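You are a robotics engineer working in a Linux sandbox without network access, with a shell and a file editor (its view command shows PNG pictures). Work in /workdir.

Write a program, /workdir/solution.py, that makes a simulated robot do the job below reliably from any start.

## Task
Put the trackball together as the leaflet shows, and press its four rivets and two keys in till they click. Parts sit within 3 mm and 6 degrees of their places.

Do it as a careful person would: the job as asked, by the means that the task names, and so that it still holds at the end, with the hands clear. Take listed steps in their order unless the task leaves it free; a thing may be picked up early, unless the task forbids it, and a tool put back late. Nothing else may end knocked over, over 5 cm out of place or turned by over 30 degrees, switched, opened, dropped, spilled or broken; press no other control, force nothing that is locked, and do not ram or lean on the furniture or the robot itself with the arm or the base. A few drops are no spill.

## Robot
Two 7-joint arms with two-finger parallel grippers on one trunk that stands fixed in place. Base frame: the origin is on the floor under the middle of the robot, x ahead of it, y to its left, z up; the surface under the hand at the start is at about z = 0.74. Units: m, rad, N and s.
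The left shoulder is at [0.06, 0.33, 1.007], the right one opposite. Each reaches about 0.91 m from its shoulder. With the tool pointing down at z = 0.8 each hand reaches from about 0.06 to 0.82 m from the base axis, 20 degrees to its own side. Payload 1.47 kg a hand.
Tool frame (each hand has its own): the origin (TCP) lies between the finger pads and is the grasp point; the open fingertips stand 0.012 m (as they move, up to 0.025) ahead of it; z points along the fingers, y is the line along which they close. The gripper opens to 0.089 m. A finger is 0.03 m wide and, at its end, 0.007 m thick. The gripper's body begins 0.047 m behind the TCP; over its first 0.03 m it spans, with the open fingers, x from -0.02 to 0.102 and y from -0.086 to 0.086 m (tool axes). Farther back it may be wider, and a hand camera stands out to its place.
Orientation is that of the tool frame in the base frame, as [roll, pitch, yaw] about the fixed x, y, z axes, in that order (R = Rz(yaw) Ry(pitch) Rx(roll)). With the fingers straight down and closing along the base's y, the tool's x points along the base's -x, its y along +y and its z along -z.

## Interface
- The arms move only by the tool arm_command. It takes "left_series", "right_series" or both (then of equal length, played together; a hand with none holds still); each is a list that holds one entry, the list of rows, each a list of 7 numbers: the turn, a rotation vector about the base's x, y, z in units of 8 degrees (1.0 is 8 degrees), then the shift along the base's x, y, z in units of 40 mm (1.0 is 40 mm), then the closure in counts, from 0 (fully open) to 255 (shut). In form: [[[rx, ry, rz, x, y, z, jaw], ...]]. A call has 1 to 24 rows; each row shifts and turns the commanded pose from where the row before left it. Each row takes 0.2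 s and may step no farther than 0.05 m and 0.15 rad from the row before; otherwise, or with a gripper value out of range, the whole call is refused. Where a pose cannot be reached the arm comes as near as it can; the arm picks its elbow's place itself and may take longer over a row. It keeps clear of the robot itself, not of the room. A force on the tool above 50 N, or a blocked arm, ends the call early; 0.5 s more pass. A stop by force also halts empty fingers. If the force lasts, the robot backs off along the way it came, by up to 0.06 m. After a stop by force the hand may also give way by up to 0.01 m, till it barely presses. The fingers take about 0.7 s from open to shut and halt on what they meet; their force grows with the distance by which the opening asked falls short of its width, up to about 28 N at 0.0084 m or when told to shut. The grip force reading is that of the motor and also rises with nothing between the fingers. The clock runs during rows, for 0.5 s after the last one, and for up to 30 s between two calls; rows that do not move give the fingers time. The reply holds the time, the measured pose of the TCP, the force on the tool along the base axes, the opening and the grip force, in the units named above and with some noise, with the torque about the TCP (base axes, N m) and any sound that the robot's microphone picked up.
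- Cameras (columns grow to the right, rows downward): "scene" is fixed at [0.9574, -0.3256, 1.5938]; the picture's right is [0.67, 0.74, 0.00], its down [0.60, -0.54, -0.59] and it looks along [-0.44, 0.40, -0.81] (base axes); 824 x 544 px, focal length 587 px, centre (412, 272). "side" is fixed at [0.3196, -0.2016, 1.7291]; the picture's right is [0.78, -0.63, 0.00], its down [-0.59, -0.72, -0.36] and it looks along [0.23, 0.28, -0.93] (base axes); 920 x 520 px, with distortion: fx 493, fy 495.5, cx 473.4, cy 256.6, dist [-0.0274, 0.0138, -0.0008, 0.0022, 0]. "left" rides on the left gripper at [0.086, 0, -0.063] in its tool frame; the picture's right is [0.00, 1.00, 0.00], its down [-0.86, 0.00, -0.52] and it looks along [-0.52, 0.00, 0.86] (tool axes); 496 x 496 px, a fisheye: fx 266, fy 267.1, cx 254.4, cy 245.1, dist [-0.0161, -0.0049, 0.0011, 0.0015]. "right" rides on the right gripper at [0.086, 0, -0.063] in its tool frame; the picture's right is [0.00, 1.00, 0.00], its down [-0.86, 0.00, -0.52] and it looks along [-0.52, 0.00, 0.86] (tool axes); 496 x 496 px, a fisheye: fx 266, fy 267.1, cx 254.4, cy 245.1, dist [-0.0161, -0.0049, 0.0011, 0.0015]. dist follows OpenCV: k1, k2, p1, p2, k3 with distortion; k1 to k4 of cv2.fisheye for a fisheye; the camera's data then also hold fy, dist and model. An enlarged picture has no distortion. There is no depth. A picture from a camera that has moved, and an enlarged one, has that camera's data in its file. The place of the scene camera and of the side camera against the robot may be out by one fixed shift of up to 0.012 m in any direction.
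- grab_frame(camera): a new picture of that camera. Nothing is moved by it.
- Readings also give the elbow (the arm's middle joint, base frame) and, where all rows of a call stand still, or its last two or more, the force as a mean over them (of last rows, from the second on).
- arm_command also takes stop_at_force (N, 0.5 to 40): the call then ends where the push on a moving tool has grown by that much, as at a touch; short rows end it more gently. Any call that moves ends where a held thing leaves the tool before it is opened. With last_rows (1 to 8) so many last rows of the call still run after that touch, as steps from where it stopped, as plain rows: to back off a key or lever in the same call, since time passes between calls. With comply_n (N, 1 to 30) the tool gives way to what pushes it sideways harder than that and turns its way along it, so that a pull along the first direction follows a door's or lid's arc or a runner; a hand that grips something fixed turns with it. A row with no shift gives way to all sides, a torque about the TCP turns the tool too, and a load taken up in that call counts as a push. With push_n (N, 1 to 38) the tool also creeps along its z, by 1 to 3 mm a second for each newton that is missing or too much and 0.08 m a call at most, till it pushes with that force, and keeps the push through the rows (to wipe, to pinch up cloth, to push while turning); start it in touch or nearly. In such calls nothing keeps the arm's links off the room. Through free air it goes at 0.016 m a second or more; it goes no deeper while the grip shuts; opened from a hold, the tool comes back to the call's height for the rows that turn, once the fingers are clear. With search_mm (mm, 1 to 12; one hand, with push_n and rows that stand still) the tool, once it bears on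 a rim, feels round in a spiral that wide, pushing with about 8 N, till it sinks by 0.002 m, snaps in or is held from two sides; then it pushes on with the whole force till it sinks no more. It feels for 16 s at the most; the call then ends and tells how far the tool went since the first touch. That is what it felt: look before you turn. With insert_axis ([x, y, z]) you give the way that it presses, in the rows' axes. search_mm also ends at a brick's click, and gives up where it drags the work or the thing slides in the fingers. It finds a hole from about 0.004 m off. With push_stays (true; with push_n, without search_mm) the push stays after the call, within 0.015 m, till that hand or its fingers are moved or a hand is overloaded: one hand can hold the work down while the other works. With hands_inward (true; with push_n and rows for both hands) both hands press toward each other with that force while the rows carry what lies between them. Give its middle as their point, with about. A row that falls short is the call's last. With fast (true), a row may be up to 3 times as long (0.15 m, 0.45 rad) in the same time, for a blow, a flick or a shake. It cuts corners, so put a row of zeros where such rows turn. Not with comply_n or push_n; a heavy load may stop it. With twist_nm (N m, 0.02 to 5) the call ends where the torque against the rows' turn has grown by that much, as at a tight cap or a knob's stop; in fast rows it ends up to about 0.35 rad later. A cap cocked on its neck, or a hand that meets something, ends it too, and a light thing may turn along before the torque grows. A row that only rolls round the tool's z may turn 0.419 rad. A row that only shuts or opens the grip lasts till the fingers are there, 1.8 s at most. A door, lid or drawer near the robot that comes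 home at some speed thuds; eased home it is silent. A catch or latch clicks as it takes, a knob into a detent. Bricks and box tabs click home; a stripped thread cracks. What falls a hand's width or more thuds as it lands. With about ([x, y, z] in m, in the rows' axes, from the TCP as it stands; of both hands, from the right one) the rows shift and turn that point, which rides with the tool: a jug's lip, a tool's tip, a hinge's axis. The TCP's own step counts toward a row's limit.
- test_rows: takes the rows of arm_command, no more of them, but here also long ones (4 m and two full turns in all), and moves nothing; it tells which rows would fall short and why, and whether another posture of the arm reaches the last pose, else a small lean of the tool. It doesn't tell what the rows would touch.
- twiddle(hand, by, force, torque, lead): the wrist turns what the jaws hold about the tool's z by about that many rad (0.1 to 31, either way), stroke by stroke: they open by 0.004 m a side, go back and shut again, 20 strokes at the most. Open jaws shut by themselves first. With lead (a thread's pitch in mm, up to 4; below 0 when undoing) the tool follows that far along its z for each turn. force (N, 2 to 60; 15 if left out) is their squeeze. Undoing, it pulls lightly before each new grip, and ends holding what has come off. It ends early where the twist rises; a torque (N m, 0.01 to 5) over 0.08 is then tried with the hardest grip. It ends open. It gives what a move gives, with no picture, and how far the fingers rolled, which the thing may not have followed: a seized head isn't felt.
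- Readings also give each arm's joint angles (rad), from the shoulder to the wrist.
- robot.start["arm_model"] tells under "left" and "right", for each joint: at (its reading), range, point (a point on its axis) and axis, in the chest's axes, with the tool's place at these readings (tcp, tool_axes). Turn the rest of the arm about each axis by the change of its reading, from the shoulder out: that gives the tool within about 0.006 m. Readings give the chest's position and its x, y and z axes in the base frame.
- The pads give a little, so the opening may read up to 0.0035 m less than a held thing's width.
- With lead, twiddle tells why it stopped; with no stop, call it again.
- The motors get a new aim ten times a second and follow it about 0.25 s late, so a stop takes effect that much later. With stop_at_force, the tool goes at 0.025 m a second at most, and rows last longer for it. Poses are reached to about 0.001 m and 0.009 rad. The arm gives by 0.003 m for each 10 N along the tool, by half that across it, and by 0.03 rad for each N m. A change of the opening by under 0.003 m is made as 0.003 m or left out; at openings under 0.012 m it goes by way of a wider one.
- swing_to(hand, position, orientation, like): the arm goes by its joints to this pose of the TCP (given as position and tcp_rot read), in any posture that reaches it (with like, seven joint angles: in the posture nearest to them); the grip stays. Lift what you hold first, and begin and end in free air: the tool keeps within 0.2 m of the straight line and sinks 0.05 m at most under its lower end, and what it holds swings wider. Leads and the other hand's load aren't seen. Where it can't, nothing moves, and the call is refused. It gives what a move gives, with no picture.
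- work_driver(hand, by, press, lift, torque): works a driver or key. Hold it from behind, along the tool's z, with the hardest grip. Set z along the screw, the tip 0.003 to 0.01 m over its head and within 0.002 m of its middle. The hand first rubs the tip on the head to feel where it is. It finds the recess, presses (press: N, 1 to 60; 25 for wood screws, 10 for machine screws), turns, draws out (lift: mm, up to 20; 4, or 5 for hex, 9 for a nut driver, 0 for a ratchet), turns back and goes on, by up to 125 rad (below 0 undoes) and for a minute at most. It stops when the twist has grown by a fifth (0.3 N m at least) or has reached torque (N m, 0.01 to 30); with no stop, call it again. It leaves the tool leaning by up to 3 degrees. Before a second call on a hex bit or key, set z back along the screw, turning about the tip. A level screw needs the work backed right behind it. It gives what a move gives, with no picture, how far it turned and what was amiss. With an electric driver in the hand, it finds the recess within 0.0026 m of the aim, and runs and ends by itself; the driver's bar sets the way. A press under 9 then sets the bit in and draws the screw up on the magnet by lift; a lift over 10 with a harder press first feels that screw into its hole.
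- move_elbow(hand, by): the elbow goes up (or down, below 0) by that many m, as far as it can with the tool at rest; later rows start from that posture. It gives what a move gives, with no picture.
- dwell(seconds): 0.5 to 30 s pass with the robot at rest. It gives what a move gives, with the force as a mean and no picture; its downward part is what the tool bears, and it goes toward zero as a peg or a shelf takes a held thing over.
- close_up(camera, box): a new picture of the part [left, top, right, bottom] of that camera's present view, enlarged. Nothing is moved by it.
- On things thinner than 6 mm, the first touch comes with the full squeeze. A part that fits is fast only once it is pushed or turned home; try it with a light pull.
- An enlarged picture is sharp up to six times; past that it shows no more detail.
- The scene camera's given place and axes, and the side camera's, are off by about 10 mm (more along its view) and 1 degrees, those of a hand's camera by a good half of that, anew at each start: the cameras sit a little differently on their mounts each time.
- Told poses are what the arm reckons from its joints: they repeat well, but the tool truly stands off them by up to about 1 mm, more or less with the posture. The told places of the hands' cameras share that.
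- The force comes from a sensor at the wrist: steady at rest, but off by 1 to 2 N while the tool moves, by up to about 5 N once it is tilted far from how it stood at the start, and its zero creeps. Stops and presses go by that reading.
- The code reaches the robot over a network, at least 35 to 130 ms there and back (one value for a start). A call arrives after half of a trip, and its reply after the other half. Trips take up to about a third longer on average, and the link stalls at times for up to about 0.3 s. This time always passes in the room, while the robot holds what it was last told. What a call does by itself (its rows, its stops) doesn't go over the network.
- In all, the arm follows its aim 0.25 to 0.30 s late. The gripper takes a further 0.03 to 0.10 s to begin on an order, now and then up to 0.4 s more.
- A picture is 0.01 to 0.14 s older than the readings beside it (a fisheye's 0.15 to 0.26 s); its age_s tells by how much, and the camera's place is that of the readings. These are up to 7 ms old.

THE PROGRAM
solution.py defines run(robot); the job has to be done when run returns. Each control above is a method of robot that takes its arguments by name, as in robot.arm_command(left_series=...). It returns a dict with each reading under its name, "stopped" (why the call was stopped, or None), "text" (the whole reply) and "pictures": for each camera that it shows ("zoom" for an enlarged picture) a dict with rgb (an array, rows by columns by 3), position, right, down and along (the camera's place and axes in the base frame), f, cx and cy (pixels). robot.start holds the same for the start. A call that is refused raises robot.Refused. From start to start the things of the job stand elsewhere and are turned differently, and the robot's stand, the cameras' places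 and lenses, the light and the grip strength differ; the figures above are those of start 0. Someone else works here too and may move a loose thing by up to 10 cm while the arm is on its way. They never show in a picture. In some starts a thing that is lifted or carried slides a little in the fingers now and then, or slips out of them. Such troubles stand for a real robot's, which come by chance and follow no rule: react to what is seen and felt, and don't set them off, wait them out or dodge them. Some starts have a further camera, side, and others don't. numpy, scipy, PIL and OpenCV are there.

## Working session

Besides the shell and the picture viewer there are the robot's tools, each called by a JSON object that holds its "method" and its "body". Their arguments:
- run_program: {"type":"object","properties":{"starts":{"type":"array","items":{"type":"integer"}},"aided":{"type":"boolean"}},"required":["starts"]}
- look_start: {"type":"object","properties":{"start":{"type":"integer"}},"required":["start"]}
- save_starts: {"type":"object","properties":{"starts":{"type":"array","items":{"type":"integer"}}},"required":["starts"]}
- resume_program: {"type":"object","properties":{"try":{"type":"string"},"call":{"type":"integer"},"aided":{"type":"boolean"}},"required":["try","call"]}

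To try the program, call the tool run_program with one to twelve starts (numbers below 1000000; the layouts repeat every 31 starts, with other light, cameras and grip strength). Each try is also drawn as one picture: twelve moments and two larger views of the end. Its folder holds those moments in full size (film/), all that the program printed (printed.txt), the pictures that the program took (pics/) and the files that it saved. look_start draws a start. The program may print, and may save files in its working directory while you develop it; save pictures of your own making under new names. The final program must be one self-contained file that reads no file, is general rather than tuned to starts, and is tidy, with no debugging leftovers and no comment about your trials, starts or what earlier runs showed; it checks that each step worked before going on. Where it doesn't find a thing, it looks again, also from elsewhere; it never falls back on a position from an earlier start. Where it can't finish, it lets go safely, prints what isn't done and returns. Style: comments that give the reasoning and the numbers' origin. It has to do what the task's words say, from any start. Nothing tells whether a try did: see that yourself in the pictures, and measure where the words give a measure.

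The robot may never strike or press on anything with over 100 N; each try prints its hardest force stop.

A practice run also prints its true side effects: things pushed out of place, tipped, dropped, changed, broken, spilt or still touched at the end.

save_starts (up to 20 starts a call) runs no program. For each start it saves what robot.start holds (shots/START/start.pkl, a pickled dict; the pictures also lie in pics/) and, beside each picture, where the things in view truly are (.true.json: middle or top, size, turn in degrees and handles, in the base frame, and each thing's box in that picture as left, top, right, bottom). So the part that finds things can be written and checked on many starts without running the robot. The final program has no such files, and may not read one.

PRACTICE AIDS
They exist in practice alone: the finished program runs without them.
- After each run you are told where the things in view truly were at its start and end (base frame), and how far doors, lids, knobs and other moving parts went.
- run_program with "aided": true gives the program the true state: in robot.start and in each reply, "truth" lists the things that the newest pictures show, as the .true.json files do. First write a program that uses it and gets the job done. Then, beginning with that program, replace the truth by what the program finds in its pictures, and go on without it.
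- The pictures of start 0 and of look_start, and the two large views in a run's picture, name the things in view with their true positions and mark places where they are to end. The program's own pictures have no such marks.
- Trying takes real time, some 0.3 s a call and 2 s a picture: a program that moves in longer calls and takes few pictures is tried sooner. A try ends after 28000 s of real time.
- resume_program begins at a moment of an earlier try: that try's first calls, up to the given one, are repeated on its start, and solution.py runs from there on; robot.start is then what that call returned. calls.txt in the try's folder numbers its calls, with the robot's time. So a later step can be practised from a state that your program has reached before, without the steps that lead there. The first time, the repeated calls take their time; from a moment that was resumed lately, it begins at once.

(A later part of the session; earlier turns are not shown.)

```bash
cd /workdir && cat src/d_arm.py src/e_sight.py
```

```text
# ----------------------------------------------------------------------------------------------
# An arm's kinematics, from the model that the robot tells.
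# ----------------------------------------------------------------------------------------------

class Arm:
    MIDDLE = np.array([0, 0.3, 0, 1.6, 0, 1.2, 0])        # elbow up, tool down in front of the shoulder

    def __init__(self, start, side):
        model = start["arm_model"][side]
        chest = pose(1000 * np.array(start["chest position"]), np.array(start["chest axes"]).T)
        self.at, self.limits = np.array(model["at"]), np.array(model["range"])
        self.points = apply(chest, 1000 * np.array(model["point"]))
        self.axes = unit(np.array(model["axis"]) @ chest[:3, :3].T)
        self.tool = chest @ pose(1000 * np.array(model["tcp"]), np.array(model["tool_axes"]).T)
        self.crosses = [np.cross(np.eye(3), a) for a in self.axes]
        self.shoulder = self.points[1]
        self.span = norm(self.points[3] - self.shoulder) + norm(self.points[4] - self.points[3])
        wrist = apply(inv(self.tool), self.points[4])
        self.wrist_back, self.wrist_aside = -wrist[2], norm(wrist[:2])

    def forward(self, q):
        """For rows of joint angles: the tool's poses, and the joints' places and axes."""
        R, t, points, axes = np.tile(np.eye(3), (len(q), 1, 1)), np.zeros((len(q), 3)), [], []
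        for j, K in enumerate(self.crosses):
            points.append(R @ self.points[j] + t)
            axes.append(R @ self.axes[j])
            a = (q[:, j] - self.at[j])[:, None, None]
            R = R @ (np.eye(3) + np.sin(a) * K + (1 - np.cos(a)) * (K @ K))
            t = points[-1] - R @ self.points[j]
        T = np.tile(np.eye(4), (len(q), 1, 1))
        T[:, :3, :3], T[:, :3, 3] = R, t
        return T @ self.tool, np.stack(points, 1), np.stack(axes, 1)

    def solve(self, T, q, rounds=50):
        """Damped least squares from each row of q. The spare freedom keeps the arm's two roll joints
        small, so the elbow stays up. Returns the angles and whether they reach T."""
        for k in range(rounds):
            now, points, axes = self.forward(q)
            error = np.c_[(T[..., :3, 3] - now[:, :3, 3]) / 300,
                          Rotation.from_matrix(T[..., :3, :3] @ now[:, :3, :3].transpose(0, 2, 1)).as_rotvec()]
            J = np.concatenate([np.cross(axes, now[:, None, :3, 3] - points) / 300, axes], 2)
            pull = -q * [0, 0, 0.2, 0, 0.1, 0, 0] * (k < rounds - 20)
            wish = error - np.einsum("nji,nj->ni", J, pull)
            step = pull + (J @ np.linalg.solve(J.transpose(0, 2, 1) @ J + 1e-3 * np.eye(6), wish[..., None]))[..., 0]
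            q = q + step * np.minimum(1, 0.3 / np.maximum(np.abs(step).max(1, keepdims=True), 1e-9))
            q = np.clip(q, self.limits[:, 0] + 0.06, self.limits[:, 1] - 0.06)
        return q, norm(error, axis=1) < 2e-3

    def postures(self, T, now):
        """The sound postures that reach T, the nearest to the present one first."""
        seeds = np.tile(self.MIDDLE, (6, 1))
        seeds[:, 6] = np.linspace(-2.6, 2.6, 6)
        q, reached = self.solve(T, np.vstack([now, seeds]))
        q = q[reached & (np.abs(q[:, 2]) < 1.6) & (np.abs(q[:, 4]) < 2.2)]
        return q[np.argsort(np.abs(q - now).max(1) + 3 * np.abs(q[:, 2]) + np.abs(q[:, 4]))]

    def spare_reach(self, T):
        """How much farther (mm) the arm could stretch at these tool poses. The wrist's middle lies
        beside the tool's axis, and the last joint can turn it toward the shoulder."""
        back = T[..., :3, 3] - self.wrist_back * T[..., :3, 2] - self.shoulder
        along = (back * T[..., :3, 2]).sum(-1)
        aside = np.sqrt(np.maximum((back * back).sum(-1) - along ** 2, 0))
        return self.span - np.hypot(along, aside - self.wrist_aside)


# ----------------------------------------------------------------------------------------------
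# Seeing: a known shape is first searched for over many poses, then fitted to the pictures' edges.
# ----------------------------------------------------------------------------------------------

class View:
    """An enlarged picture, the pose T of its camera, and the solids that stand in the way."""

    def __init__(self, picture, T, gain, screens=()):
        self.rgb, self.T, self.gain, self.screens = picture["rgb"], T, gain, list(screens)
        self.f, self.middle = picture["f"], np.array([picture["cx"], picture["cy"]]) - 0.5

    @property
    def eye(self):
        return self.T[:3, 3]

    def project(self, points):
        local = (points - self.eye) @ self.T[:3, :3]
        return local[..., :2] / np.maximum(local[..., 2:], 1.0) * self.f + self.middle

    def shows(self, points, screens=()):
        u = self.project(points)
        seen = (u > 2).all(1) & (u < np.array(self.rgb.shape[1::-1]) - 3).all(1)
        for solid, T in self.screens + list(screens):
            if seen.any():
                seen[seen] = ~solid.blocks(apply(inv(T), self.eye), apply(inv(T), points[seen]))
        return seen

    def sample(self, u, blur):
        """Balanced colours at the pixels u (rows, columns, 2), smoothed over `blur` pixels."""
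        image = cv2.GaussianBlur(self.rgb, (0, 0), max(blur, 0.6)).astype(np.float32)
        return cv2.remap(image, u.astype(np.float32), None, cv2.INTER_LINEAR, None, cv2.BORDER_REPLICATE) * self.gain

    def edges_near(self, points, across, reach):
        """The colour steps on a line through each point: their offsets (mm) and strengths (0 to 1)."""
        u = self.project(points)
        sideways = self.project(points + across) - u
        along = self.project(points + 0.4 * unit(np.cross(across, points - self.eye))) - u
        scale = np.median(norm(sideways, axis=1))
        step = max(0.7 / scale, reach / 14)
        offsets = np.arange(-16, 17) * step
        lines = u[:, None] + offsets[:, None] * sideways[:, None]
        colours = self.sample(np.vstack([lines + k * along[:, None] for k in (-1, 0, 1)]), 0.7 * step * scale)
        colours = colours.reshape(3, len(u), -1, 3).mean(0)
        slope = norm(colours[:, 2:] - colours[:, :-2], axis=2)
        before, here, after = slope[:, :-2], slope[:, 1:-1], slope[:, 2:]
        between = np.clip(0.5 * (after - before) / np.maximum(2 * here - after - before, 1e-6), -0.5, 0.5)
        contrast = here / (colours[:, 2:-2].mean(2) + 15)
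        # A step of an eighth of the brightness counts half; grain and the board's texture stay well below it.
        return offsets[2:-2] + between * step, ((here > before) & (here >= after)) / (1 + (0.12 / (contrast + 1e-6)) ** 2)

    def visible_outline(self, solid, T, screens):
        points, across = solid.outline(apply(inv(T), self.eye))
        points, across = apply(T, points), across @ T[:3, :3].T
        seen = self.shows(points, screens)
        return points[seen], across[seen]

    def plan_view(self, centre, half, step, hidden=()):
        """The picture laid onto the level plane through `centre` (rows along x, columns along y, 2 x half
        of each), and where it counts: inside the picture, clear of the fingers and the `hidden` solids."""
        plane = centre + step * np.stack(np.meshgrid(*(np.arange(-n, n) for n in half), [0], indexing="ij"), -1)[:, :, 0]
        u = self.project(plane).astype(np.float32)
        clear = np.ones(self.rgb.shape[:2], np.uint8)
        for solid, T in self.screens + list(hidden):
            for hull in solid.hulls:
                corners = np.clip(self.project(apply(T, hull)), -3e4, 3e4).astype(np.int32)
                cv2.fillConvexPoly(clear, cv2.convexHull(corners), 0)
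        clear = cv2.erode(cv2.remap(clear, u, None, cv2.INTER_NEAREST), np.ones((3, 3)))
        return self.sample(u, 0.5 * step * self.f / norm(centre - self.eye)), clear > 0


def firmness(shift_mm, turn_degrees):
    """A prior's weight for these expected errors along and about the axes. In a fit, each of some
    hundred edge points weighs 1 per mm squared, and together they are good to about 0.05 mm."""
    return np.diag(0.4 / np.r_[np.broadcast_to(shift_mm, 3), np.radians(np.broadcast_to(turn_degrees, 3))]) ** 2


def fit(solid, T, views, reaches, screens=(), prior=None):
    """The pose near T at which the solid's edges lie on the pictures' edges, looked for within each
    of the `reaches` (mm) in turn. Every nearby colour step pulls, and the pull narrows, so that a
    shadow beside the true edge loses out. A prior is a pose and a 6 x 6 weight for gap_between()."""
    hold = 0.05 * np.diag([1, 1, 1] + [solid.radius ** 2] * 3)
    for reach in reaches:
        found = []
        for view in views:
            points, across = view.visible_outline(solid, T, screens)
            if len(points):
                found.append((np.c_[across, np.cross(points - T[:3, 3], across)], *view.edges_near(points, across, reach)))
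        if not found:
            break
        J, offsets, strengths = (np.vstack(column) for column in zip(*found))
        wish, weight = (gap_between(T, prior[0]), prior[1]) if prior else (np.zeros(6), 0 * hold)
        step = np.zeros(6)
        for width in reach * np.array([0.5, 0.5, 0.4, 0.4, 0.3, 0.3, 0.25, 0.25]):
            pull = strengths * np.exp(-0.5 * ((offsets - (J @ step)[:, None]) / width) ** 2)
            total = pull.sum(1) + 1e-9
            trust = total / (total + 0.3)
            step = np.linalg.solve(J.T @ (J * trust[:, None]) + hold + weight,
                                   J.T @ (trust * (pull * offsets).sum(1) / total) + weight @ wish)
        T = nudge(T, step)
    return T


def support(solid, T, view, tolerance, screens=()):
    """The share of the solid's visible edge points that have a colour step within the tolerance (mm),
    and the number of these points."""
    points, across = view.visible_outline(solid, T, screens)
    if not len(points):
        return 0.0, 0
    offsets, strengths = view.edges_near(points, across, 3 * tolerance)
    return (strengths * np.exp(-0.5 * (offsets / tolerance) ** 2)).max(1).mean(), len(points)


SIGHTS, BINS = spread(160), 8


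@functools.cache
def template(solid, sight):
    """A fixed number of edge points and of face points, as seen from one of the SIGHTS."""
    eye, count = 400 * SIGHTS[sight], int(40 + 1.5 * solid.radius)
    points, across = solid.outline(eye)
    faces, colours, facing = solid.surface(eye)
    some = np.linspace(0, len(points) - 1, count).astype(int)
    others = np.searchsorted(np.cumsum(facing) / facing.sum(), (np.arange(count) + 0.5) / count)
    return points[some], across[some], faces[others], colours[others]


def gradients(plan):
    """How clear an edge there is at each pixel (0 to 1), and twice the direction across it."""
    gx, gy = cv2.Sobel(plan, -1, 0, 1) / 4, cv2.Sobel(plan, -1, 1, 0) / 4
    xx, yy, xy = (gx * gx).sum(2), (gy * gy).sum(2), (gx * gy).sum(2)
    contrast = np.hypot(xx - yy, 2 * xy) / (plan.mean(2) + 15) ** 2
    return contrast / (contrast + 0.15 ** 2), np.arctan2(2 * xy, xx - yy)


def edge_maps(plan):
    """For each of BINS directions, how clear an edge runs across that direction at or beside a pixel."""
    strength, heading = gradients(plan)
    return [cv2.dilate(strength * np.maximum(np.cos(heading - 2 * np.pi * k / BINS), 0), np.ones((3, 3)))
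            for k in range(BINS)]


def colour_maps(rgb):
    """How well balanced pixels go with each of the COLOURS (0 to 1). The bounds lie between the values
    measured on the parts and those on the board (0, 0.12, 0.22), the mat and the table."""
    def ramp(value, low, high):
        return np.clip((value - low) / (high - low), 0, 1)

    r, g, b = np.moveaxis(np.log(rgb + 8), -1, 0)
    light, red, yellow = np.log((rgb.mean(-1) + 8) / (BOARD_RGB.mean() + 8)), r - g, g - b
    plain = ramp(np.abs(red), 0.2, 0.07) * ramp(np.abs(yellow), 0.24, 0.1)
    maps = {None: 0.5 + 0 * light,
            "black": ramp(light, -0.45, -1.0) * ramp(np.abs(red), 0.45, 0.25) * ramp(np.abs(yellow), 0.6, 0.35),
            "white": plain * ramp(light, -0.8, -0.2), "steel": plain, "grey": plain * ramp(light, 0.1, -0.2),
            "orange": ramp(red, 0.18, 0.35) * ramp(yellow, 0.2, 0.4), "red": ramp(red, 0.15, 0.35),
            "green": ramp(red, -0.05, -0.25) * ramp(yellow, 0.0, 0.2), "blue": ramp(yellow, -0.1, -0.3),
            "yellow": ramp(yellow, 0.5, 1.0) * ramp(red, 0.4, 0.25)}
    return [maps[colour] for colour in COLOURS]


def tint(solid, T, view, screens=()):
    """The share of the solid's visible surface that has its colours. A small patch of another colour,
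    such as a switch's button, counts more than its size: it tells which way round the part lies."""
    points, colours, facing = solid.surface(apply(inv(T), view.eye))
    seen = view.shows(apply(T, points), screens)
    if not seen.any():
        return 0.0
    maps = np.array(colour_maps(view.sample(view.project(apply(T, points[seen]))[None], 1.0)[0]))
    colours, facing = colours[seen], facing[seen]
    return np.average(maps[colours, np.arange(len(colours))], weights=facing / np.bincount(colours, facing)[colours] ** 0.7)


def search(solid, poses, views, centre, reach, step, tinted=True):
    """Tries each of the poses (given about x = y = 0) at every second pixel within `reach` mm of the
    centre. Returns the poses at their best places and their scores, the best first. On a level
    plane a sideways shift of the solid is the same shift of its picture, which makes this quick."""
    count = int(reach / (2 * step))
    border, side = int(2.2 * solid.radius / step), 2 * count + 1
    poses = shift(centre[0], centre[1]) @ poses
    turned, total = poses[:, :3, :3].transpose(0, 2, 1), 0
    for view in views:
        plan, clear = view.plan_view(centre + step * (X + Y), [2 * count + border + 1] * 2, step)
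        maps = (255 * np.where(clear, edge_maps(plan) + (colour_maps(plan) if tinted else []), 0.2)).astype(np.uint8)
        phases = np.array([[maps[:, a::2, b::2] for b in (0, 1)] for a in (0, 1)])
        windows = np.lib.stride_tricks.sliding_window_view(phases, (side, side), axis=(3, 4))
        sights = (np.einsum("nij,nj->ni", turned, view.eye - poses[:, :3, 3]) @ SIGHTS.T).argmax(1)
        used, which = np.unique(sights, return_inverse=True)
        points, across, faces, colours = (np.array(a)[which] for a in zip(*(template(solid, k) for k in used)))
        across = across @ turned
        bins = np.round(np.arctan2(across[..., 1], across[..., 0]) / np.pi * BINS).astype(int) % BINS
        score = np.float32(1 / len(views))
        for local, layers in [(points, bins), (faces, BINS + colours)][:1 + tinted]:
            ray = apply(poses, local) - view.eye
            on_plane = view.eye[:2] + ray[..., :2] * (centre[2] - view.eye[2]) / ray[..., 2:]
            cells = np.clip(np.round((on_plane - centre[:2]) / step).astype(int) + border, 0, 2 * border)
            summed = np.zeros((len(poses), side, side), np.uint16)
            for layer, i, j in zip(layers.T, *cells.T):
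                summed += windows[i % 2, j % 2, layer, i // 2, j // 2]
            score = score * summed / np.float32(255 * layers.shape[1])
        total = total + score.reshape(len(poses), -1)
    poses[:, :2, 3] += 2 * step * (np.c_[np.divmod(total.argmax(1), side)] - count)
    order = np.argsort(-total.max(1))
    return poses[order], total.max(1)[order]
```

```bash
cd /workdir && cat src/f_hand.py src/g_find.py
```

```text
# ----------------------------------------------------------------------------------------------
# A hand: its readings, moves and camera, all in the kit's frame.
# ----------------------------------------------------------------------------------------------

class Trouble(Exception):
    """A step that did not work."""


class Refusal(Trouble):
    """A call that the robot did not take; nothing has moved."""


# The opening (mm) that the fingers take at a closure, as measured with nothing between them.
CLOSURES = [255, 245, 235, 225, 215, 200, 175, 150, 100, 50, 0]
OPENINGS = [0.0, 3.9, 7.6, 10.9, 14.0, 19.0, 28.0, 36.7, 54.0, 72.0, 88.8]
CAMERA = np.array([86.0, 0.0, -63.0])


def camera_pose(picture):
    axes = np.c_[picture["right"], picture["down"], picture["along"]]
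    return pose(1000 * np.array(picture["position"]), Rotation.from_matrix(axes).as_matrix())


def viewpoint(eye, aim, heading, off=15):
    """The tool's pose that puts its camera at `eye`, on the side `heading` (degrees about z), and
    sees `aim` at `off` degrees from the tool's z. The fingers begin to hide things at about 43."""
    sight = unit(np.array(aim, float) - eye)
    y = unit(np.cross(sight, turn(Z, heading)[:3, 0]))
    R = np.c_[np.cross(y, sight), y, sight] @ turn(Y, off)[:3, :3]
    return pose(eye - R @ CAMERA, R)


class Hand:
    def __init__(self, robot, side, readings):
        self.robot, self.side, self.readings = robot, side, readings
        self.sign = 1 if side == "left" else -1
        self.arm = Arm(robot.start, side)
        self.base = np.eye(4)                     # the robot's base in the kit's frame, as this arm reckons it
        self.mount = np.eye(4)                    # the true camera in the frame of the told one
        self.gain = np.ones(3, np.float32)
        self.closure = 0
        self.load, self.grip, self.width = None, None, 0    # the part held, the tool in its frame, its width
        self.sounds = []                          # what was heard during this hand's calls
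        self.lens = robot.start["pictures"][side]
        self.told_camera = inv(self.tool) @ camera_pose(self.lens)

    @property
    def tool(self):
        R = Rotation.from_euler("xyz", self.readings[self.side + "_tcp_rot"]).as_matrix()
        return self.base @ pose(1000 * np.array(self.readings[self.side + "_position"]), R)

    @property
    def held(self):
        """The pose of the part in the fingers."""
        return self.tool @ inv(self.grip)

    @property
    def joints(self):
        return np.array(self.readings[self.side + "_joint angles"])

    @property
    def gap(self):
        return 1000 * self.readings[self.side + "_finger_gap"]

    def call(self, control, **arguments):
        try:
            reply = getattr(self.robot, control)(**arguments)
        except self.robot.Refused as refusal:
            raise Refusal(f"the {self.side} hand's {control} was refused: {refusal}")
        self.readings.update({name: value for name, value in reply.items() if name != "pictures"})
        self.sounds += [reply["heard"]] if reply.get("heard") else []
        return reply

    def postures(self, T):
        return self.arm.postures(inv(self.base) @ T, self.joints)

    def spare_reach(self, T):
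        return self.arm.spare_reach(inv(self.base) @ T)

    def swing(self, posture, T=None):
        """By the joints to the posture, and there to the pose T. A joint's turn of much over half a
        round is refused, so a long way is gone in legs."""
        for legs in range(int(np.abs(posture - self.joints).max() / 2.6) + 1, 0, -1):
            stop = self.joints + (posture - self.joints) / legs
            goal = self.arm.forward(stop[None])[0][0] if legs > 1 or T is None else inv(self.base) @ T
            reply = self.call("swing_to", hand=self.side, position=(goal[:3, 3] / 1000).tolist(), like=stop.tolist(),
                              orientation=Rotation.from_matrix(goal[:3, :3]).as_euler("xyz").tolist())
            if reply["stopped"]:
                raise Trouble(f"the {self.side} arm was stopped: {reply['stopped']}")

    def rows(self, path, speed):
        """Rows that lead from where the tool is through the poses of the path at `speed` mm/s."""
        rows, R = [], self.base[:3, :3].T
        for A, B in zip([self.tool] + path, path):
            step = gap_between(A, B)
            count = int(max(norm(step[:3]) / (0.2 * speed), norm(step[3:]) / 0.12)) + 1
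            rows += [(np.r_[np.degrees(R @ step[3:]) / 8, R @ step[:3] / 40] / count).tolist() + [self.closure]] * count
        return rows

    def play(self, rows, **options):
        for k in range(0, len(rows), 24):
            reply = self.call("arm_command", **{self.side + "_series": [rows[k:k + 24]]}, **options)
            if reply["stopped"]:
                break
        return reply

    def move(self, *path, speed=120, **options):
        return self.play(self.rows(list(path), speed), **options)

    def set_opening(self, opening):
        self.closure = int(round(np.interp(opening, OPENINGS, CLOSURES)))
        return self.play([[0] * 6 + [self.closure]])

    def settle(self, seconds=0.5):
        """A picture is up to 0.26 s older than the pose told with it, so the arm must have come to rest."""
        self.call("dwell", seconds=seconds)

    def enlarge(self, low, high):
        """A close-up of the part low..high of the image plane at distance 1. It spans its box's
        corners with the fisheye's bend taken out, so the box is inscribed in these corners."""
        corners = np.array([low, (low[0], high[1]), (high[0], low[1]), high])
        aside = norm(corners, axis=1, keepdims=True) + 1e-9
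        bearing = np.arctan(aside)
        bent = bearing * (1 + np.polyval(np.r_[self.lens["dist"][::-1], 0], bearing ** 2))
        u = corners / aside * bent * self.lens["f"] + [self.lens["cx"], self.lens["cy"]]
        frame = np.r_[np.floor([u[:2, 0].max(), u[::2, 1].max()]), np.ceil([u[2:, 0].min(), u[1::2, 1].min()])]
        frame = np.clip(frame, 0, len(self.lens["rgb"])).astype(int).tolist()
        return self.call("close_up", camera=self.side, box=frame)["pictures"]["zoom"]

    def look(self, points, tile=2.0):
        """A view that takes in the points, pieced together from close-ups `tile` wide at most. One
        0.3 wide is enlarged six times, the most that is sharp."""
        local = apply(inv(self.tool @ self.told_camera @ self.mount), points)
        flat = np.clip(local[:, :2] / np.maximum(local[:, 2:], 1), -0.95, 0.95)
        counts = np.ceil(np.ptp(flat, axis=0) / tile + 1e-6).astype(int)
        width = max((np.ptp(flat, axis=0) / counts).max(), 0.3)
        low = np.clip((flat.min(0) + flat.max(0) - counts * width) / 2, -1, 1 - counts * width)
        size = len(self.lens["rgb"])
        f, rgb = size / width, np.zeros((*(counts[::-1] * size), 3), np.float32)
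        for cell in np.ndindex(*counts):
            piece = self.enlarge(low + width * (np.array(cell) - 0.02), low + width * (np.array(cell) + 1.02))
            scale = piece["f"] / f
            origin = np.array([piece["cx"], piece["cy"]]) - 0.5 + piece["f"] * low + scale / 2
            layer = cv2.warpAffine(np.dstack([piece["rgb"], np.ones((size, size))]).astype(np.float32),
                                   np.c_[scale * np.eye(2), origin], rgb.shape[1::-1], None,
                                   cv2.INTER_CUBIC | cv2.WARP_INVERSE_MAP)
            # Each close-up is exposed anew; where it overlaps the ones before, it is matched to them.
            inside = np.abs(layer[..., 3] - 1) < 0.01
            shared = inside & rgb.any(2)
            exposure = rgb[shared].mean() / layer[shared, :3].mean() if shared.any() else 1.0
            own = np.zeros_like(inside)
            own[cell[1] * size:, cell[0] * size:][:size, :size] = True
            fill = inside & (own | ~shared)
            rgb[fill] = exposure * layer[fill, :3]
        rgb = np.clip(rgb + 0.5, 0, 255).astype(np.uint8)
        told = camera_pose(piece)
        view = View({"rgb": rgb, "f": f, "cx": -f * low[0], "cy": -f * low[1]}, self.base @ told @ self.mount,
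                    self.gain, [(finger_solid(round(self.gap * 2) / 2), self.tool)])
        view.told = told
        return view


# ----------------------------------------------------------------------------------------------
# Finding the loose parts, however they lie.
# ----------------------------------------------------------------------------------------------

class Kind:
    """A sort of part. `cues` are the colours that give it away and `grain` the mm to a pixel at which it is
    searched for; `ups` the directions of its own frame that may point up when it lies about; `twins` the
    turns that leave it the same; `drops` the heights over its seat from which it may be let go."""

    def __init__(self, name, solid, count, cues, grain, ups, yaws, twins, drops):
        self.name, self.solid, self.count, self.grain = name, solid, count, grain
        self.cues, self.twins, self.drops = [COLOURS.index(colour) for colour in cues], np.array(twins), drops
        self.size = np.ptp(solid.hull, axis=0).max() / 2
        self.poses = np.array([turn(Z, yaw) @ self.lying(up) for up in ups for yaw in np.arange(yaws) * 360 / yaws])

    def lying(self, up):
        """The pose in which it rests on the plane z = 0, over the origin, with `up` pointing up."""
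        T = pose(R=Rotation.align_vectors([Z], [unit(np.array(up, float))])[0].as_matrix())
        hull = apply(T, self.solid.hull)
        return shift(*-hull.mean(0)[:2], -hull[:, 2].min()) @ T

    def squared(self, T):
        """The same pose with a round part's free spin set so that its y is level."""
        if self.solid is BALL:
            return pose(T[:3, 3])
        if len(self.twins) > 2:
            axis = Z if self.solid is RIVET else X
            return min((T @ turn(axis, a) for a in range(180)), key=lambda spun: abs(spun[2, 1]))
        return T


class Thing:
    def __init__(self, solid, T, kind=None, quality=1.0):
        self.solid, self.T, self.kind, self.quality = solid, T, kind, quality
        self.seat = None                          # where it has been put, once that is done

    @property
    def middle(self):
        return apply(self.T, (self.solid.hull.min(0) + self.solid.hull.max(0)) / 2)


def solids(things):
    return [(thing.solid, thing.T) for thing in things]


def screens_of(things):
    """The solids that may hide a part. The board is sunk a little, or it would hide the lower edges of what lies on it."""
    return [(solid, shift(z=-2) @ T if solid is BOARD else T) for solid, T in solids(things)]


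# Flat on any face, or leaning by 22 or 45 degrees on the board's edge or on something else.
ANY_UP = [up for up in itertools.product((-1, -0.4, 0, 0.4, 1), repeat=3) if max(np.abs(up)) == 1]
HALF_UPS = [up for up in ANY_UP if up[:2] >= (0, 0)]               # for parts alike after half a turn
ROUND_UPS = [(np.sin(a), 0, np.cos(a)) for a in np.radians(np.arange(0, 181, 15))]
TILTED_UPS = [Z] + [turn(Z, a)[:3, :3] @ (0.18, 0, 1) for a in range(0, 360, 60)]
ROLLER_UPS = [(np.sin(a), 0, np.cos(a)) for a in np.radians([-90, -40, -27, -16, -7, 0, 7, 16, 27, 40, 90])]
SAME, HALF_TURNS = [np.eye(4)], [np.eye(4), turn(Z, 180)]
ROLLS, SPINS = ([turn(axis, a) for a in range(0, 360, 15)] for axis in (X, Z))
# In the order in which they are looked for: what is found no longer misleads the search for the rest.
# A part is let go no higher than where its seat's walls already guide it.
KINDS = {kind.name: kind for kind in (
    Kind("ball", BALL, 1, ["yellow"], 1.5, [Z], 1, [S @ turn(Y, a) for S in SPINS for a in range(-45, 46, 15)], [0]),
    Kind("cover", COVER, 1, ["blue"], 1.8, TILTED_UPS, 90, SAME, [0, 10, 13, 16, 19]),
    Kind("switch", SWITCH, 2, ["orange"], 0.9, HALF_UPS, 24, HALF_TURNS, [0, 2, 4]),
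    Kind("encoder", ENCODER, 2, ["black", "steel"], 1.0, ROLLER_UPS, 36, ROLLS, [0, 1.2, 2.4]),
    Kind("sensor", SENSOR, 2, ["black", "green"], 1.0, ANY_UP, 24, SAME, [0, 2]),
    Kind("rivet", RIVET, 4, ["black"], 0.8, ROUND_UPS, 24, SPINS, [3, 5, 7]),
    Kind("idler", IDLER, 1, ["steel"], 1.0, ROLLER_UPS[5:], 36, [H @ R for H in HALF_TURNS for R in ROLLS], [0, 1.2, 2.4]),
    Kind("key", KEY, 2, ["white"], 1.0, HALF_UPS, 30, HALF_TURNS, [3, 6]))}


# True parts match by 0.5 to 0.9 (a white key on the white table least), other things by less than 0.4.
PLAUSIBLE, SURE, GOOD = 0.42, 0.52, 0.68


def likely_places(kind, views, hidden, centre, half):
    """Places within `half` of the centre where all views show the kind's colours amid edges of every
    direction (which the long edges of board and mat lack), the likeliest first."""
    step, total, count = 1.5, 0, 0
    cells, blur = (np.array(half) / step).astype(int), 0.5 * kind.size / step
    for view in views:
        plan, clear = view.plan_view(centre, cells, step, hidden)
        strength, heading = gradients(plan)
        maps = colour_maps(plan)
        edges, along, across, *cues = (cv2.GaussianBlur(np.float32(layer * clear), (0, 0), blur) for layer in (
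            strength, strength * np.cos(heading), strength * np.sin(heading), *(maps[k] for k in kind.cues)))
        share = cv2.GaussianBlur(np.float32(clear), (0, 0), blur) ** 2
        cue = np.maximum(edges - np.hypot(along, across), 0) * np.prod(cues, 0) ** (1 / len(cues))
        total, count = total + share * np.log(cue + 1e-4), count + share
    score = np.exp((total + 0.3 * np.log(1e-4)) / (count + 0.3))
    peaks = np.argwhere((score == cv2.dilate(score, np.ones((int(2 * blur) * 2 + 1,) * 2))) & (score > 1e-3))
    peaks = peaks[np.argsort(-score[tuple(peaks.T)])]
    return centre + step * np.pad(peaks - cells, ((0, 0), (0, 1)))


def ground_levels(place, radius, things):
    """The heights of the surfaces on which something at this place may rest."""
    spots = place * (1, 1, 0) + radius * spread(60) * (1, 1, 0)
    heights = np.arange(TABLE_Z, 60)
    columns = spots[:, None] + heights[:, None] * Z
    filled = np.min([thing.solid.distance(apply(inv(thing.T), columns)) for thing in things], 0) <= 0
    levels, counts = np.unique(np.where(filled, heights, TABLE_Z).max(1), return_counts=True)
    base = 0.0 if BOARD.distance(place * (1, 1, 0)) <= 0 else TABLE_Z
    return sorted({base, *levels[counts >= 9]})


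def overlap(solid, T, things):
    """How deep (mm) the solid at T would stick in the things or the table."""
    points = apply(T, solid.face[:, :3])
    depths = [-thing.solid.distance(apply(inv(thing.T), points)).min() for thing in things]
    return max(depths + [TABLE_Z - points[:, 2].min()])


def match(solid, T, views, screens):
    """How well the solid at T explains the views (0 to 1): its edges are there and it has its colours."""
    edges, counts = np.array([support(solid, T, view, 0.8, screens) for view in views]).T
    colours = [tint(solid, T, view, screens) for view in views]
    return np.average(edges * np.sqrt(colours), weights=counts + 1e-9)


def unlike(solid, T, poses):
    """How far (mm) the solid at each of the poses sticks out of the solid at T."""
    return solid.distance(apply(inv(T) @ poses, solid.hull)).max(-1)


def examine(kind, place, views, others):
    """The best match for a part of the kind near the place, and its pose."""
    levels = ground_levels(place, min(kind.size, 20), others)
    if kind.solid is COVER and norm(place[:2]) < 140:
        levels = [0, 12, WALL_Z, 34, 44, 54]          # it may rest on the housing's wall or posts, or half on them
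    place = place * (1, 1, 0) + (np.mean(levels) + 0.5 * min(kind.size, 30)) * Z
    probes, screens = square(place, 0.5 * kind.size), screens_of(others)
    views = sorted(views, key=lambda view: (-view.shows(probes, screens).sum(), norm(view.eye - place)))
    views = [view for view in views[:4] if view.shows(probes).any()]
    if not views:
        return 0.0, pose(place)

    def tried(T):
        T = fit(kind.solid, T, views, kind.grain * np.array([2.5, 2, 1.5, 1.2]), screens)
        # What is mostly hidden in every view could be anything.
        shown = max(view.shows(apply(T, kind.solid.face[::7, :3]), screens).mean() for view in views)
        return match(kind.solid, T, views, screens) * (overlap(kind.solid, T, others) < 3) * min(shown / 0.7, 1), T

    poses = np.vstack([shift(z=level) @ kind.poses for level in levels])
    poses = search(kind.solid, poses, views, place, 6 + 0.5 * kind.size, kind.grain)[0][:200]
    results = [tried(poses[0])]
    while len(results) < 4 and PLAUSIBLE / 2 < max(quality for quality, _ in results) < GOOD:
        poses = poses[np.minimum(unlike(kind.solid, results[-1][1], poses), unlike(kind.solid, poses[0], poses)) > 3]
        if not len(poses):
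            break
        results.append(tried(poses[0]))
    quality, T = max(results, key=lambda result: result[0])
    if quality > PLAUSIBLE / 2:
        # With its main body in the same place but turned end for end, a part can look much the same.
        body = pose(kind.solid.bodies[0][0].T[:3, 3])
        flips = [T @ body @ turn(axis, 180) @ inv(body) for axis in (X, Z)]
        results += [tried(flip) for flip in flips if unlike(kind.solid, T, flip) > 2]
    return max(results, key=lambda result: result[0])


def find(kind, count, views, others, centre, half):
    """Up to `count` parts of the kind within `half` of the centre, beside the known other things.
    It looks on the open ground first, then also on the fixtures and the cover and in the housing."""
    found, tried = [], []
    for bare in ([BOARD], [BOARD, FIXTURES, HOUSING, COVER]):
        hidden = solids(thing for thing in others if thing.solid not in bare)
        places = likely_places(kind, views, hidden, centre, half)
        for place in [p for p in places if all(norm(p - other) > 4 for other in tried)][:count + 9]:
            sure = [thing for thing in found if thing.quality > SURE]
            if len(sure) >= count:
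                return sure
            if all(norm((thing.middle - place)[:2]) > kind.size for thing in sure):
                tried.append(place)
                quality, T = examine(kind, place, views, others + sure)
                if PLAUSIBLE < quality < GOOD:
                    # The place was but a guess; a second search, centred on what was found, may do better.
                    again = examine(kind, Thing(kind.solid, T).middle, views, others + sure)
                    quality, T = max((quality, T), again, key=lambda result: result[0])
                rivals, found = found + [Thing(kind.solid, kind.squared(T), kind, quality)], []
                for thing in sorted(rivals, key=lambda thing: -thing.quality):
                    if thing.quality > PLAUSIBLE and overlap(kind.solid, thing.T, found) < 3:
                        found.append(thing)
    return found[:count]


def square(centre, half):
    return np.array(centre, float) + half * np.array([(a, b, 0) for a in (-1, 1) for b in (-1, 1)])


def balance(view):
    """Sets the view's gain so that the board, the commonest thing in it, has its true colour."""
    spots = np.array([(x, y, 0) for x in range(-170, 121, 10) for y in range(-315, 316, 10)], float)
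    spots = spots[view.shows(spots, [(HOUSING, np.eye(4))])]
    colours = view.sample(view.project(spots)[None], 1.5)[0] / view.gain
    view.gain = np.float32(BOARD_RGB / np.median(colours, 0))
    return view.gain


def find_tray(views):
    """The tray, if it stands off the board's left end, where the hands have to keep off it."""
    centre, turns = np.array([100.0, 430, 30]), np.array([shift(z=TABLE_Z) @ turn(Z, a) for a in range(-44, 45, 2)])
    views = [view for view in views if view.shows(square(centre, 60)).sum() >= 2]
    if not views:
        return []
    T = search(TRAY, turns, views, centre, 90, 2.5, tinted=False)[0][0]
    T = fit(TRAY, T, views, (6, 4, 3), (), (T, firmness((5, 5, 0.1), (0.1, 0.1, 2))))
    return [Thing(TRAY, T)] if max(support(TRAY, T, view, 1.5)[0] for view in views) > 0.5 else []


def find_leaflet(views):
    """The leaflet stands behind the board. Its foot throws a thin dark line as long as it is wide."""
    step, cells, total, count = 1.5, np.array([70, 260]), 0, 1e-3
    centre = np.array([BOARD.hull[:, 0].max() + 8 + step * cells[0], 0, TABLE_Z])
    for view in views:
        plan, clear = view.plan_view(centre, cells, step)
        dip = cv2.morphologyEx(np.log(plan.mean(2) + 15), cv2.MORPH_BLACKHAT, np.ones((7, 1)))
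        total, count = total + clear * np.minimum(dip, 0.4), count + clear
    best = (0.0, None)
    for yaw in np.arange(-25, 25.1, 0.25):
        line = np.zeros((141, 301), np.float32)
        foot = apply(turn(Z, yaw), np.linspace(-210, 210, 281)[:, None] * Y)[:, :2] / step + (70, 150)
        line[tuple(np.round(foot).astype(int).T)] = 1 / len(foot)
        darkness = cv2.filter2D(np.float32(total / count), -1, line, borderType=cv2.BORDER_CONSTANT)
        place = step * (np.array(np.unravel_index(darkness.argmax(), darkness.shape)) - cells)
        best = max(best, (darkness.max(), pose(centre) @ shift(*place) @ turn(Z, yaw)), key=lambda result: result[0])
    return [Thing(LEAFLET, best[1])] if best[0] > 0.12 else []
```

```bash
cd /workdir && cat src/h_plan.py
```

```text
# ----------------------------------------------------------------------------------------------
# Planning: ways to grip each part, and which of them fit where it lies and where it is to go.
# ----------------------------------------------------------------------------------------------

# One finger's collision points, from the middle of its pad's tip edge: first the pad's corners.
FINGER = np.array([(x, y, z) for x in (-15, 15) for y in (0, 7) for z in (0, -PAD_LENGTH)]
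                  + [(x, 13, z) for x in (-11, 11) for z in (-9, -PAD_LENGTH)]
                  + [(x, y, 0) for x in np.linspace(-15, 15, 16) for y in (0, 3.5, 7)]
                  + [(x, y, z) for x in (-15, 15) for y in (0, 7) for z in np.arange(-2, -PAD_LENGTH, -2.5)]
                  + [(x, 7, -4.5) for x in np.linspace(-12, 12, 7)]
                  + [(x, 13, -9) for x in np.linspace(-11, 11, 9)]
                  + [(x, 13, z) for x in (-11, 0, 11) for z in np.arange(-13, -PAD_LENGTH, -4)]
                  + [(x, 0, z) for x in (-8, 0, 8) for z in (-6, -13, -21, -29)], np.float32)
CORNERS = 12
# Balls (x, y, z, r) round the gripper's body, the box on its one side, the camera and the wrist.
BODY = np.array([(4, y, z, 29) for y in (-30, 0, 30) for z in (-70, -100)]
                + [(0, y, -140, 43) for y in (-16, 16)] + [(0, 0, z, 52) for z in (-185, -235)]
                + [(-40, 0, z, 23) for z in (-85, -105)] + [(92, 0, -74, 30), (60, 0, -105, 26)], np.float32)
PLAY = 4.5                                        # by how much the open jaws are wider than the part
BACK_OFF = 60.0                                   # from here the camera sees the part past the fingertips
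LEAST_CLEARANCE = 0.25                            # a last resort: the hand is placed to about 0.5 mm
CRUISE_Z = 150.0                                  # a swing may sink by 50, and a part hangs 35 under the tips


def finger_points(gaps, count=None):
    """Both fingers' points in the tool's frame, for each of the openings."""
    points = FINGER[:count] + np.stack([0 * gaps, gaps / 2, tip_of(gaps)], -1)[:, None].astype(np.float32)
    return np.concatenate([points, points * np.float32([1, -1, 1])], 1)


def body_balls(gaps):
    """The BODY and the links, which run from each finger's root to a knuckle 60 to 86 mm out."""
    root = np.stack([0 * gaps, gaps / 2 + 6, tip_of(gaps) - 44, 0 * gaps + 16], -1)[:, None]
    knuckle = np.stack([0 * gaps, 44 + 0.3 * gaps, 0 * gaps - 55, 0 * gaps + 20], -1)[:, None]
    links = root + np.array([0, 0.33, 0.67, 1])[:, None] * (knuckle - root)
    return np.concatenate([np.tile(BODY, (len(gaps), 1, 1)), links, links * (1, -1, 1, 1)], 1)


def distance_to(things, points, within):
    """The points' distances from the table and the things; exact where it is less than `within`."""
    result = points[..., 2] - TABLE_Z
    for thing in things:
        local = apply(inv(thing.T), points)
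        near = ((local > thing.solid.hull.min(0) - within) & (local < thing.solid.hull.max(0) + within)).all(-1)
        result[near] = np.minimum(result[near], thing.solid.distance(local[near]))
    return result


class Room:
    """The free space round a place, on a 1 mm grid. Whatever lies under a thing counts as filled, so
    a hand that has room can always go straight up."""
    AMPLE, HALF, TOP = 5, 100, 100

    def __init__(self, things, centre):
        self.things, self.low = things, np.r_[np.round(centre[:2]) - self.HALF, TABLE_Z - 2]
        shape = np.array([2 * self.HALF, 2 * self.HALF, self.TOP])
        field = np.tile(np.minimum(np.arange(self.TOP) - 2, self.AMPLE).astype(np.float32), (*shape[:2], 1))
        for thing in things:
            for (body, holes), hull in zip(thing.solid.bodies, thing.solid.hulls):
                corners = apply(thing.T, hull) - self.low
                first = np.maximum(corners.min(0) - self.AMPLE, 0).astype(int)
                last = np.minimum(corners.max(0) + self.AMPLE + 2, shape).astype(int)
                for x in range(first[0], last[0] if (last > first).all() else 0, 16):
                    block = np.s_[x:min(x + 16, last[0]), first[1]:last[1], first[2]:last[2]]
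                    local = apply(inv(thing.T), np.moveaxis(np.mgrid[block], 0, -1) + self.low)
                    distance = np.max([body.distance(local)] + [-hole.distance(local) for hole in holes], 0)
                    field[block] = np.minimum(field[block], distance)
        self.field = np.minimum.accumulate(field[..., ::-1], 2)[..., ::-1]

    def clearance(self, tools, gaps):
        """The least room (mm, AMPLE at most) round the hand at each of the tool poses. The quick
        tests come first, and weed out most poses."""
        result = np.full(len(tools), float(self.AMPLE))
        for test in ("corners", "body", "fingers"):
            left = np.nonzero(result > 0)[0]
            for some in np.split(left, range(500, len(left), 500)):
                if test == "body":
                    balls = body_balls(gaps[some])
                    room = distance_to(self.things, apply(tools[some], balls[..., :3]), 60) - balls[..., 3]
                else:
                    cells = apply(tools[some], finger_points(gaps[some], CORNERS if test == "corners" else None)) - self.low
                    room = map_coordinates(self.field, np.moveaxis(cells, -1, 0), order=1, mode="nearest")
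                result[some] = np.minimum(result[some], room.min(1))
        return result


class Grips:
    """Poses of the tool in a part's frame, the part's width between the pads, and how poor each hold is."""

    def __init__(self, entries):
        self.T, self.width, self.cost = (np.array(column) for column in zip(*entries))


def patch(x, z):
    """Points 1 mm apart over the ranges x and z of the plane midway between the pads."""
    return np.array([(a, 0, b) for a in np.linspace(*x, int(x[1] - x[0]) + 1) for b in np.linspace(*z, int(z[1] - z[0]) + 1)])


def pinch(solid, frame, width, contact, cost=0.0, pitches=range(0, 360, 15)):
    """Grips that close along the frame's y on the `contact` points, with the tool pitched about y
    and the pads set deeper or aside. A hold is better the farther inside the pads' edges the contact
    lies, and the wider it is spread against turning."""
    entries = []
    for pitch in pitches:
        x, _, z = apply(turn(Y, -pitch), contact).T
        for depth in [d for d in (3.5, 5, 7, 10, 14, 19) if d < np.ptp(z) + 8]:
            for aside in x[z < z.min() + depth].mean() + np.arange(-12, 13, 2):
                inside = np.minimum(z.min() + depth - z, 15 - np.abs(x - aside))
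                if inside.max() >= 2.9:
                    breadth = np.sqrt(x[inside > 0.5].var() + z[inside > 0.5].var())
                    entries.append((frame @ turn(Y, pitch) @ shift(aside, 0, z.min() + depth - tip_of(width)), width,
                                    cost + 8 / min(inside.max(), 9) + 4 / (min(breadth, 6) + 1)))
    # The fingers must meet the part on the contact alone, and pass it on their way in.
    tools, fits = np.array([entry[0] for entry in entries]), True
    for gap, back, least in [(width + 0.6, 0, 0.1)] + [(width + PLAY, back, 1.0) for back in (0, 7, 15)]:
        fits &= solid.distance(apply(tools @ shift(z=-back), finger_points(np.array([gap]))[0])).min(1) > least
    return [entry for entry, good in zip(entries, fits) if good]


def both_ways(entries):
    """Each grip also with the camera on the other side."""
    return entries + [(T @ turn(Z, 180), width, cost) for T, width, cost in entries]


def cover_grips():
    """The cover is too wide for the jaws. They take the bridge between the key holes, each pad with one
    corner in a hole, or else reach through the ball's hole and pinch from there to an outer wall."""
    entries = []
    for pitch, depth in itertools.product(range(-50, 51, 10), (4.5, 6, 8)):
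        slope = np.radians(max(abs(pitch), 1))
        # Where the top of the cover cuts the pad, measured level from the pad's lowest corner.
        short, long = depth * np.tan(slope), min(depth / np.tan(slope), 30 / np.cos(slope) - depth * np.tan(slope))
        half, side = (short + long) / 2, 1 if pitch >= 0 else -1
        dipped = shift(side * (long - short) / 2, 0, COVER_HEIGHT - depth) @ turn(Y, 180 + pitch) @ shift(15 * side)
        cost = 2 + 8 / depth
        if half < 9.6:
            entries.append((shift(-51) @ dipped @ shift(z=-tip_of(29.8)), 29.8, cost))
        for yaw, wall in ((0, 79), (90, 81), (180, 71), (270, 65)):
            rim = np.sqrt(27.5 ** 2 - half ** 2)
            entries.append((BALL_XY @ turn(Z, yaw) @ shift(y=(wall + rim) / 2) @ dipped @ shift(z=-tip_of(wall - rim)),
                            wall - rim, cost))
    return both_ways(entries)


@functools.cache
def grips_of(name):
    solid, across_x = KINDS[name].solid, turn(Z, 90)
    if name in ("encoder", "idler"):
        # A roller is best held by its ends: it cannot roll away, and the jaws centre it lengthwise.
        end = 24.0 if name == "encoder" else 17.1
        disc = patch((-7, 7), (-7, 7))
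        entries = both_ways(pinch(solid, shift((end - 17.1) / 2) @ across_x, end + 17.1, disc[norm(disc, axis=1) < 7.5], pitches=[180]))
        entries += pinch(solid, np.eye(4), 16, np.vstack([patch((-17, -12), (0, 0)), patch((12, 17), (0, 0))]), 4, range(120, 241, 15))
        if name == "encoder":
            entries += pinch(solid, np.eye(4), 26, patch((22, 24), (0, 0)), 6, range(105, 256, 15))
    elif name == "sensor":
        entries = both_ways(pinch(solid, across_x, 22, np.vstack([patch((0, 0), (-9, 16)), patch((-5, 5), (-16, -9))]))
                            + pinch(solid, shift(y=-2), 5.6, patch((-7, 7), (4.5, 14.5)), 1)
                            + pinch(solid, np.eye(4), 10, patch((-11, 11), (-16, -9)), 1))
    elif name == "switch":
        entries = (pinch(solid, np.eye(4), 12, patch((-10, 10), (-10, 6))) + pinch(solid, across_x, 20, patch((-6, 6), (-10, 6)))
                   + both_ways(pinch(solid, shift(z=-2) @ turn(X, 90), 16, patch((4, 10), (-6, 6)), 3)))
    elif name == "key":
        entries = pinch(solid, np.eye(4), 28, patch((-18, 18), (3, 5))) + pinch(solid, across_x, 36, patch((-14, 14), (3, 5)))
    elif name == "rivet":
        # It is put in by its head; by its stem or its ends it can be got out of a tight place.
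        entries = (pinch(solid, np.eye(4), 14, patch((0, 0), (3.5, 11)), pitches=range(0, 360, 10))
                   + pinch(solid, np.eye(4), 5.9, patch((0, 0), (-8, 3)), 3, range(-90, 91, 15))
                   + both_ways(pinch(solid, shift(z=-0.25) @ turn(X, 90), 22.5, patch((0, 0), (0, 0)), 3, [270])))
    elif name == "ball":
        entries = pinch(solid, np.eye(4), 2 * BALL_R, patch((0, 0), (0, 0)), pitches=[180])
    else:
        entries = cover_grips()
    return Grips(entries)


def raised(T, height=CRUISE_Z):
    """The tool's pose moved straight up or down till its fingertips are at the height."""
    return shift(z=height - apply(T, 25 * Z)[2]) @ T


class Site:
    """A part's possible poses at one place, and the cost [hand, grip, pose] of holding it so:
    for little room, a leaning tool and a stretched arm; infinite where it cannot be done."""

    def __init__(self, hands, room, grips, poses, taking, extra=0.0):
        self.hands, self.room, self.poses, self.taking, self.postures = hands, room, poses, taking, {}
        self.tools = poses[None].astype(np.float32) @ grips.T[:, None].astype(np.float32)
        lean = angle(self.tools[..., :3, 2], -Z)
        spare = np.array([hand.spare_reach(self.tools) for hand in hands])
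        wanted = (lean < 68) & (spare.max(0) > 8)
        if not taking:
            # The open jaws leave straight up, so they have to stand level.
            wanted &= np.abs(self.tools[..., 2, 1]) < 0.2
        tools, width = self.tools[wanted], np.broadcast_to(grips.width[:, None], wanted.shape)[wanted]
        least = room.clearance(tools, width)
        for back in (0, 12, 30, BACK_OFF) if taking else (0,):
            free = least > LEAST_CLEARANCE
            least[free] = np.minimum(least[free], room.clearance(tools[free] @ shift(z=-back), width[free] + PLAY))
        clearance = np.zeros(wanted.shape)
        clearance[wanted] = least
        self.cost = np.where((clearance > LEAST_CLEARANCE) & (spare > 8),
                             extra + 3 / np.maximum(clearance, 0.1) + (lean / 40) ** 2 + 25 / np.maximum(spare, 1), np.inf)

    def only(self, k):
        """The site with its k-th pose alone."""
        site = copy.copy(self)
        site.poses, site.tools, site.cost, site.postures = self.poses[k:k + 1], self.tools[:, k:k + 1], self.cost[..., k:k + 1], {}
        return site

    def confirm(self, h, g, k):
        """Whether the arm has a posture for this; if not, all holds with the same turn are struck out."""
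        hand, tool = self.hands[h], self.tools[g, k].astype(float)
        if (h, g, k) not in self.postures:
            self.postures[h, g, k] = descent(hand, tool, BACK_OFF * self.taking, self.room.things)
        if self.postures[h, g, k] is None:
            self.cost[h][np.abs(self.tools - self.tools[g, k])[..., :3, :3].max((2, 3)) < 0.05] = np.inf
        return self.postures[h, g, k] is not None


def descent(hand, tool, back, things):
    """The arm's posture at cruising height from which it can come straight down, and then by `back`
    along the tool, to this pose, with its joints well off their stops and its forearm in the free."""
    path = inv(hand.base) @ np.array([tool, tool @ shift(z=-back), raised(tool @ shift(z=-back))])
    for posture in hand.postures(tool)[:2]:
        q, reached = hand.arm.solve(path, np.tile(posture, (3, 1)), 25)
        joints = apply(hand.base, hand.arm.forward(q)[1])
        forearm = joints[:, 3:4] + np.linspace(0, 1, 6)[:, None] * (joints[:, 5:6] - joints[:, 3:4])
        off_stops = np.minimum(q - hand.arm.limits[:, 0], hand.arm.limits[:, 1] - q).min()
        if reached.all() and off_stops > 0.12 and np.ptp(q, axis=0).max() < 0.9 and distance_to(things, forearm, 70).min() > 65:
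            return q[2]
    return None


class Hold:
    """One choice out of a Site."""

    def __init__(self, site, grips, h, g, k):
        self.hand, self.pose, self.posture = site.hands[h], site.poses[k], site.postures[h, g, k]
        self.grip, self.width, self.room = grips.T[g], grips.width[g], site.room
        self.tool, self.cost = site.tools[g, k].astype(float), site.cost[h, g, k] + grips.cost[g] / 2


def choose(grips, *sites):
    """The cheapest hand and grip that serve at all the sites, as one Hold for each; or None."""
    while True:
        total = grips.cost + sum(site.cost.min(2) for site in sites)
        h, g = np.unravel_index(total.argmin(), total.shape)
        if np.isinf(total[h, g]):
            return None
        picks = [site.cost[h, g].argmin() for site in sites]
        if all(site.confirm(h, g, k) for site, k in zip(sites, picks)):
            return [Hold(site, grips, h, g, k) for site, k in zip(sites, picks)]


def lying_site(hands, room, grips, part, slant=0):
    """With a slant of 1 or -1 the jaws come down askew by up to 12 degrees, which gains 50 mm of reach,
    and the part turns into line as they shut."""
    askew = copy.copy(grips)
    askew.T = np.array([T @ shift(z=tip_of(width) - 3) @ turn(X, slant * min(12, 230 / width)) @ shift(z=3 - tip_of(width))
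                        for T, width in zip(grips.T, grips.width)])
    touching = part.solid.distance(apply(askew.T, finger_points(grips.width + PLAY))).min(1) < 0.6 * abs(slant)
    return Site(hands, room, askew, part.T @ part.kind.twins, True, np.where(touching, np.inf, 0)[:, None])


def seat_site(hands, room, grips, kind, seat):
    poses = np.vstack([shift(z=drop) @ seat @ kind.twins for drop in kind.drops])
    return Site(hands, room, grips, poses, False, 0.3 * np.repeat(kind.drops, len(kind.twins)))


# What points up when a part is laid down to be taken for its seat: its top, unless told here. An encoder
# leans by 7 degrees on its wheel. A rivet rests on its head's rim and its tip, which lifts the head by 17.
READY = {"rivet": (1, 0, 0.31), "encoder": (0.12, 0, 1)}
# Other stable ways to lie, for a part that cannot be turned so far in one go. A key leans on its flange.
BETWEEN = {"rivet": [X], "key": [(1, 0, 0.27), (0, 1, 0.27)], "switch": [X, Y], "sensor": [Y]}


def free_spots(part, others):
    """A few places on the board with room round them, at its near edge and on the part's side if may be."""
    spots = np.array([(x, y, 0) for x in range(-145, 100, 15) for y in range(-285, 290, 15)], float)
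    room = distance_to([thing for thing in others if thing.solid is not BOARD], spots + 90 * Z, 200)
    for thing in others:
        if thing.solid is not BOARD:
            room = np.minimum(room, thing.solid.distance(apply(inv(thing.T), spots + 5 * Z)))
    merit = np.minimum(room - part.kind.size, 50) - 0.06 * norm(spots - (-130, 0.6 * part.middle[1], 0), axis=1)
    merit[BOARD.distance(spots + np.sign(spots) * 0.6 * part.kind.size) > 0] = -np.inf
    for _ in range(4):
        spot = spots[merit.argmax()]
        merit[norm(spots - spot, axis=1) < 70] = -np.inf
        yield spot


def plan_rest(hands, grips, part, others, source, goal):
    """Holds for laying the part down so that it can then be taken for the goal, or failing that, so that it
    can then be laid down that way. Without a goal, for laying it anywhere else."""
    kind = part.kind
    for spot in free_spots(part, others):
        if goal is None and norm((spot - part.middle)[:2]) < 60:
            continue
        room, target = Room(others, spot), goal
        for ups in ([READY.get(kind.name, Z)], [part.T[2, :3]] + BETWEEN.get(kind.name, [])):
            poses = np.array([pose(spot) @ turn(Z, yaw) @ kind.lying(up) for up in ups for yaw in range(0, 360, 15)])
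            poses = poses[distance_to(others, apply(shift(z=6) @ poses, part.solid.face[::5, :3]), 10).min(1) > 4]
            if not len(poses):
                break
            rest = Site(hands, room, grips, poses, True)
            first, second = ((grips.cost[:, None] + site.cost.min(2)[..., None] + rest.cost).min((0, 1))
                             for site in (source, target or source))
            for k in [k for k in np.argsort(first + second)[:8] if np.isfinite(first + second)[k]]:
                holds = choose(grips, source, rest.only(k))
                if holds and (target is None or choose(grips, rest.only(k), target)):
                    return holds
            if target:
                rest.cost, target = rest.cost + second, rest
    return None
```

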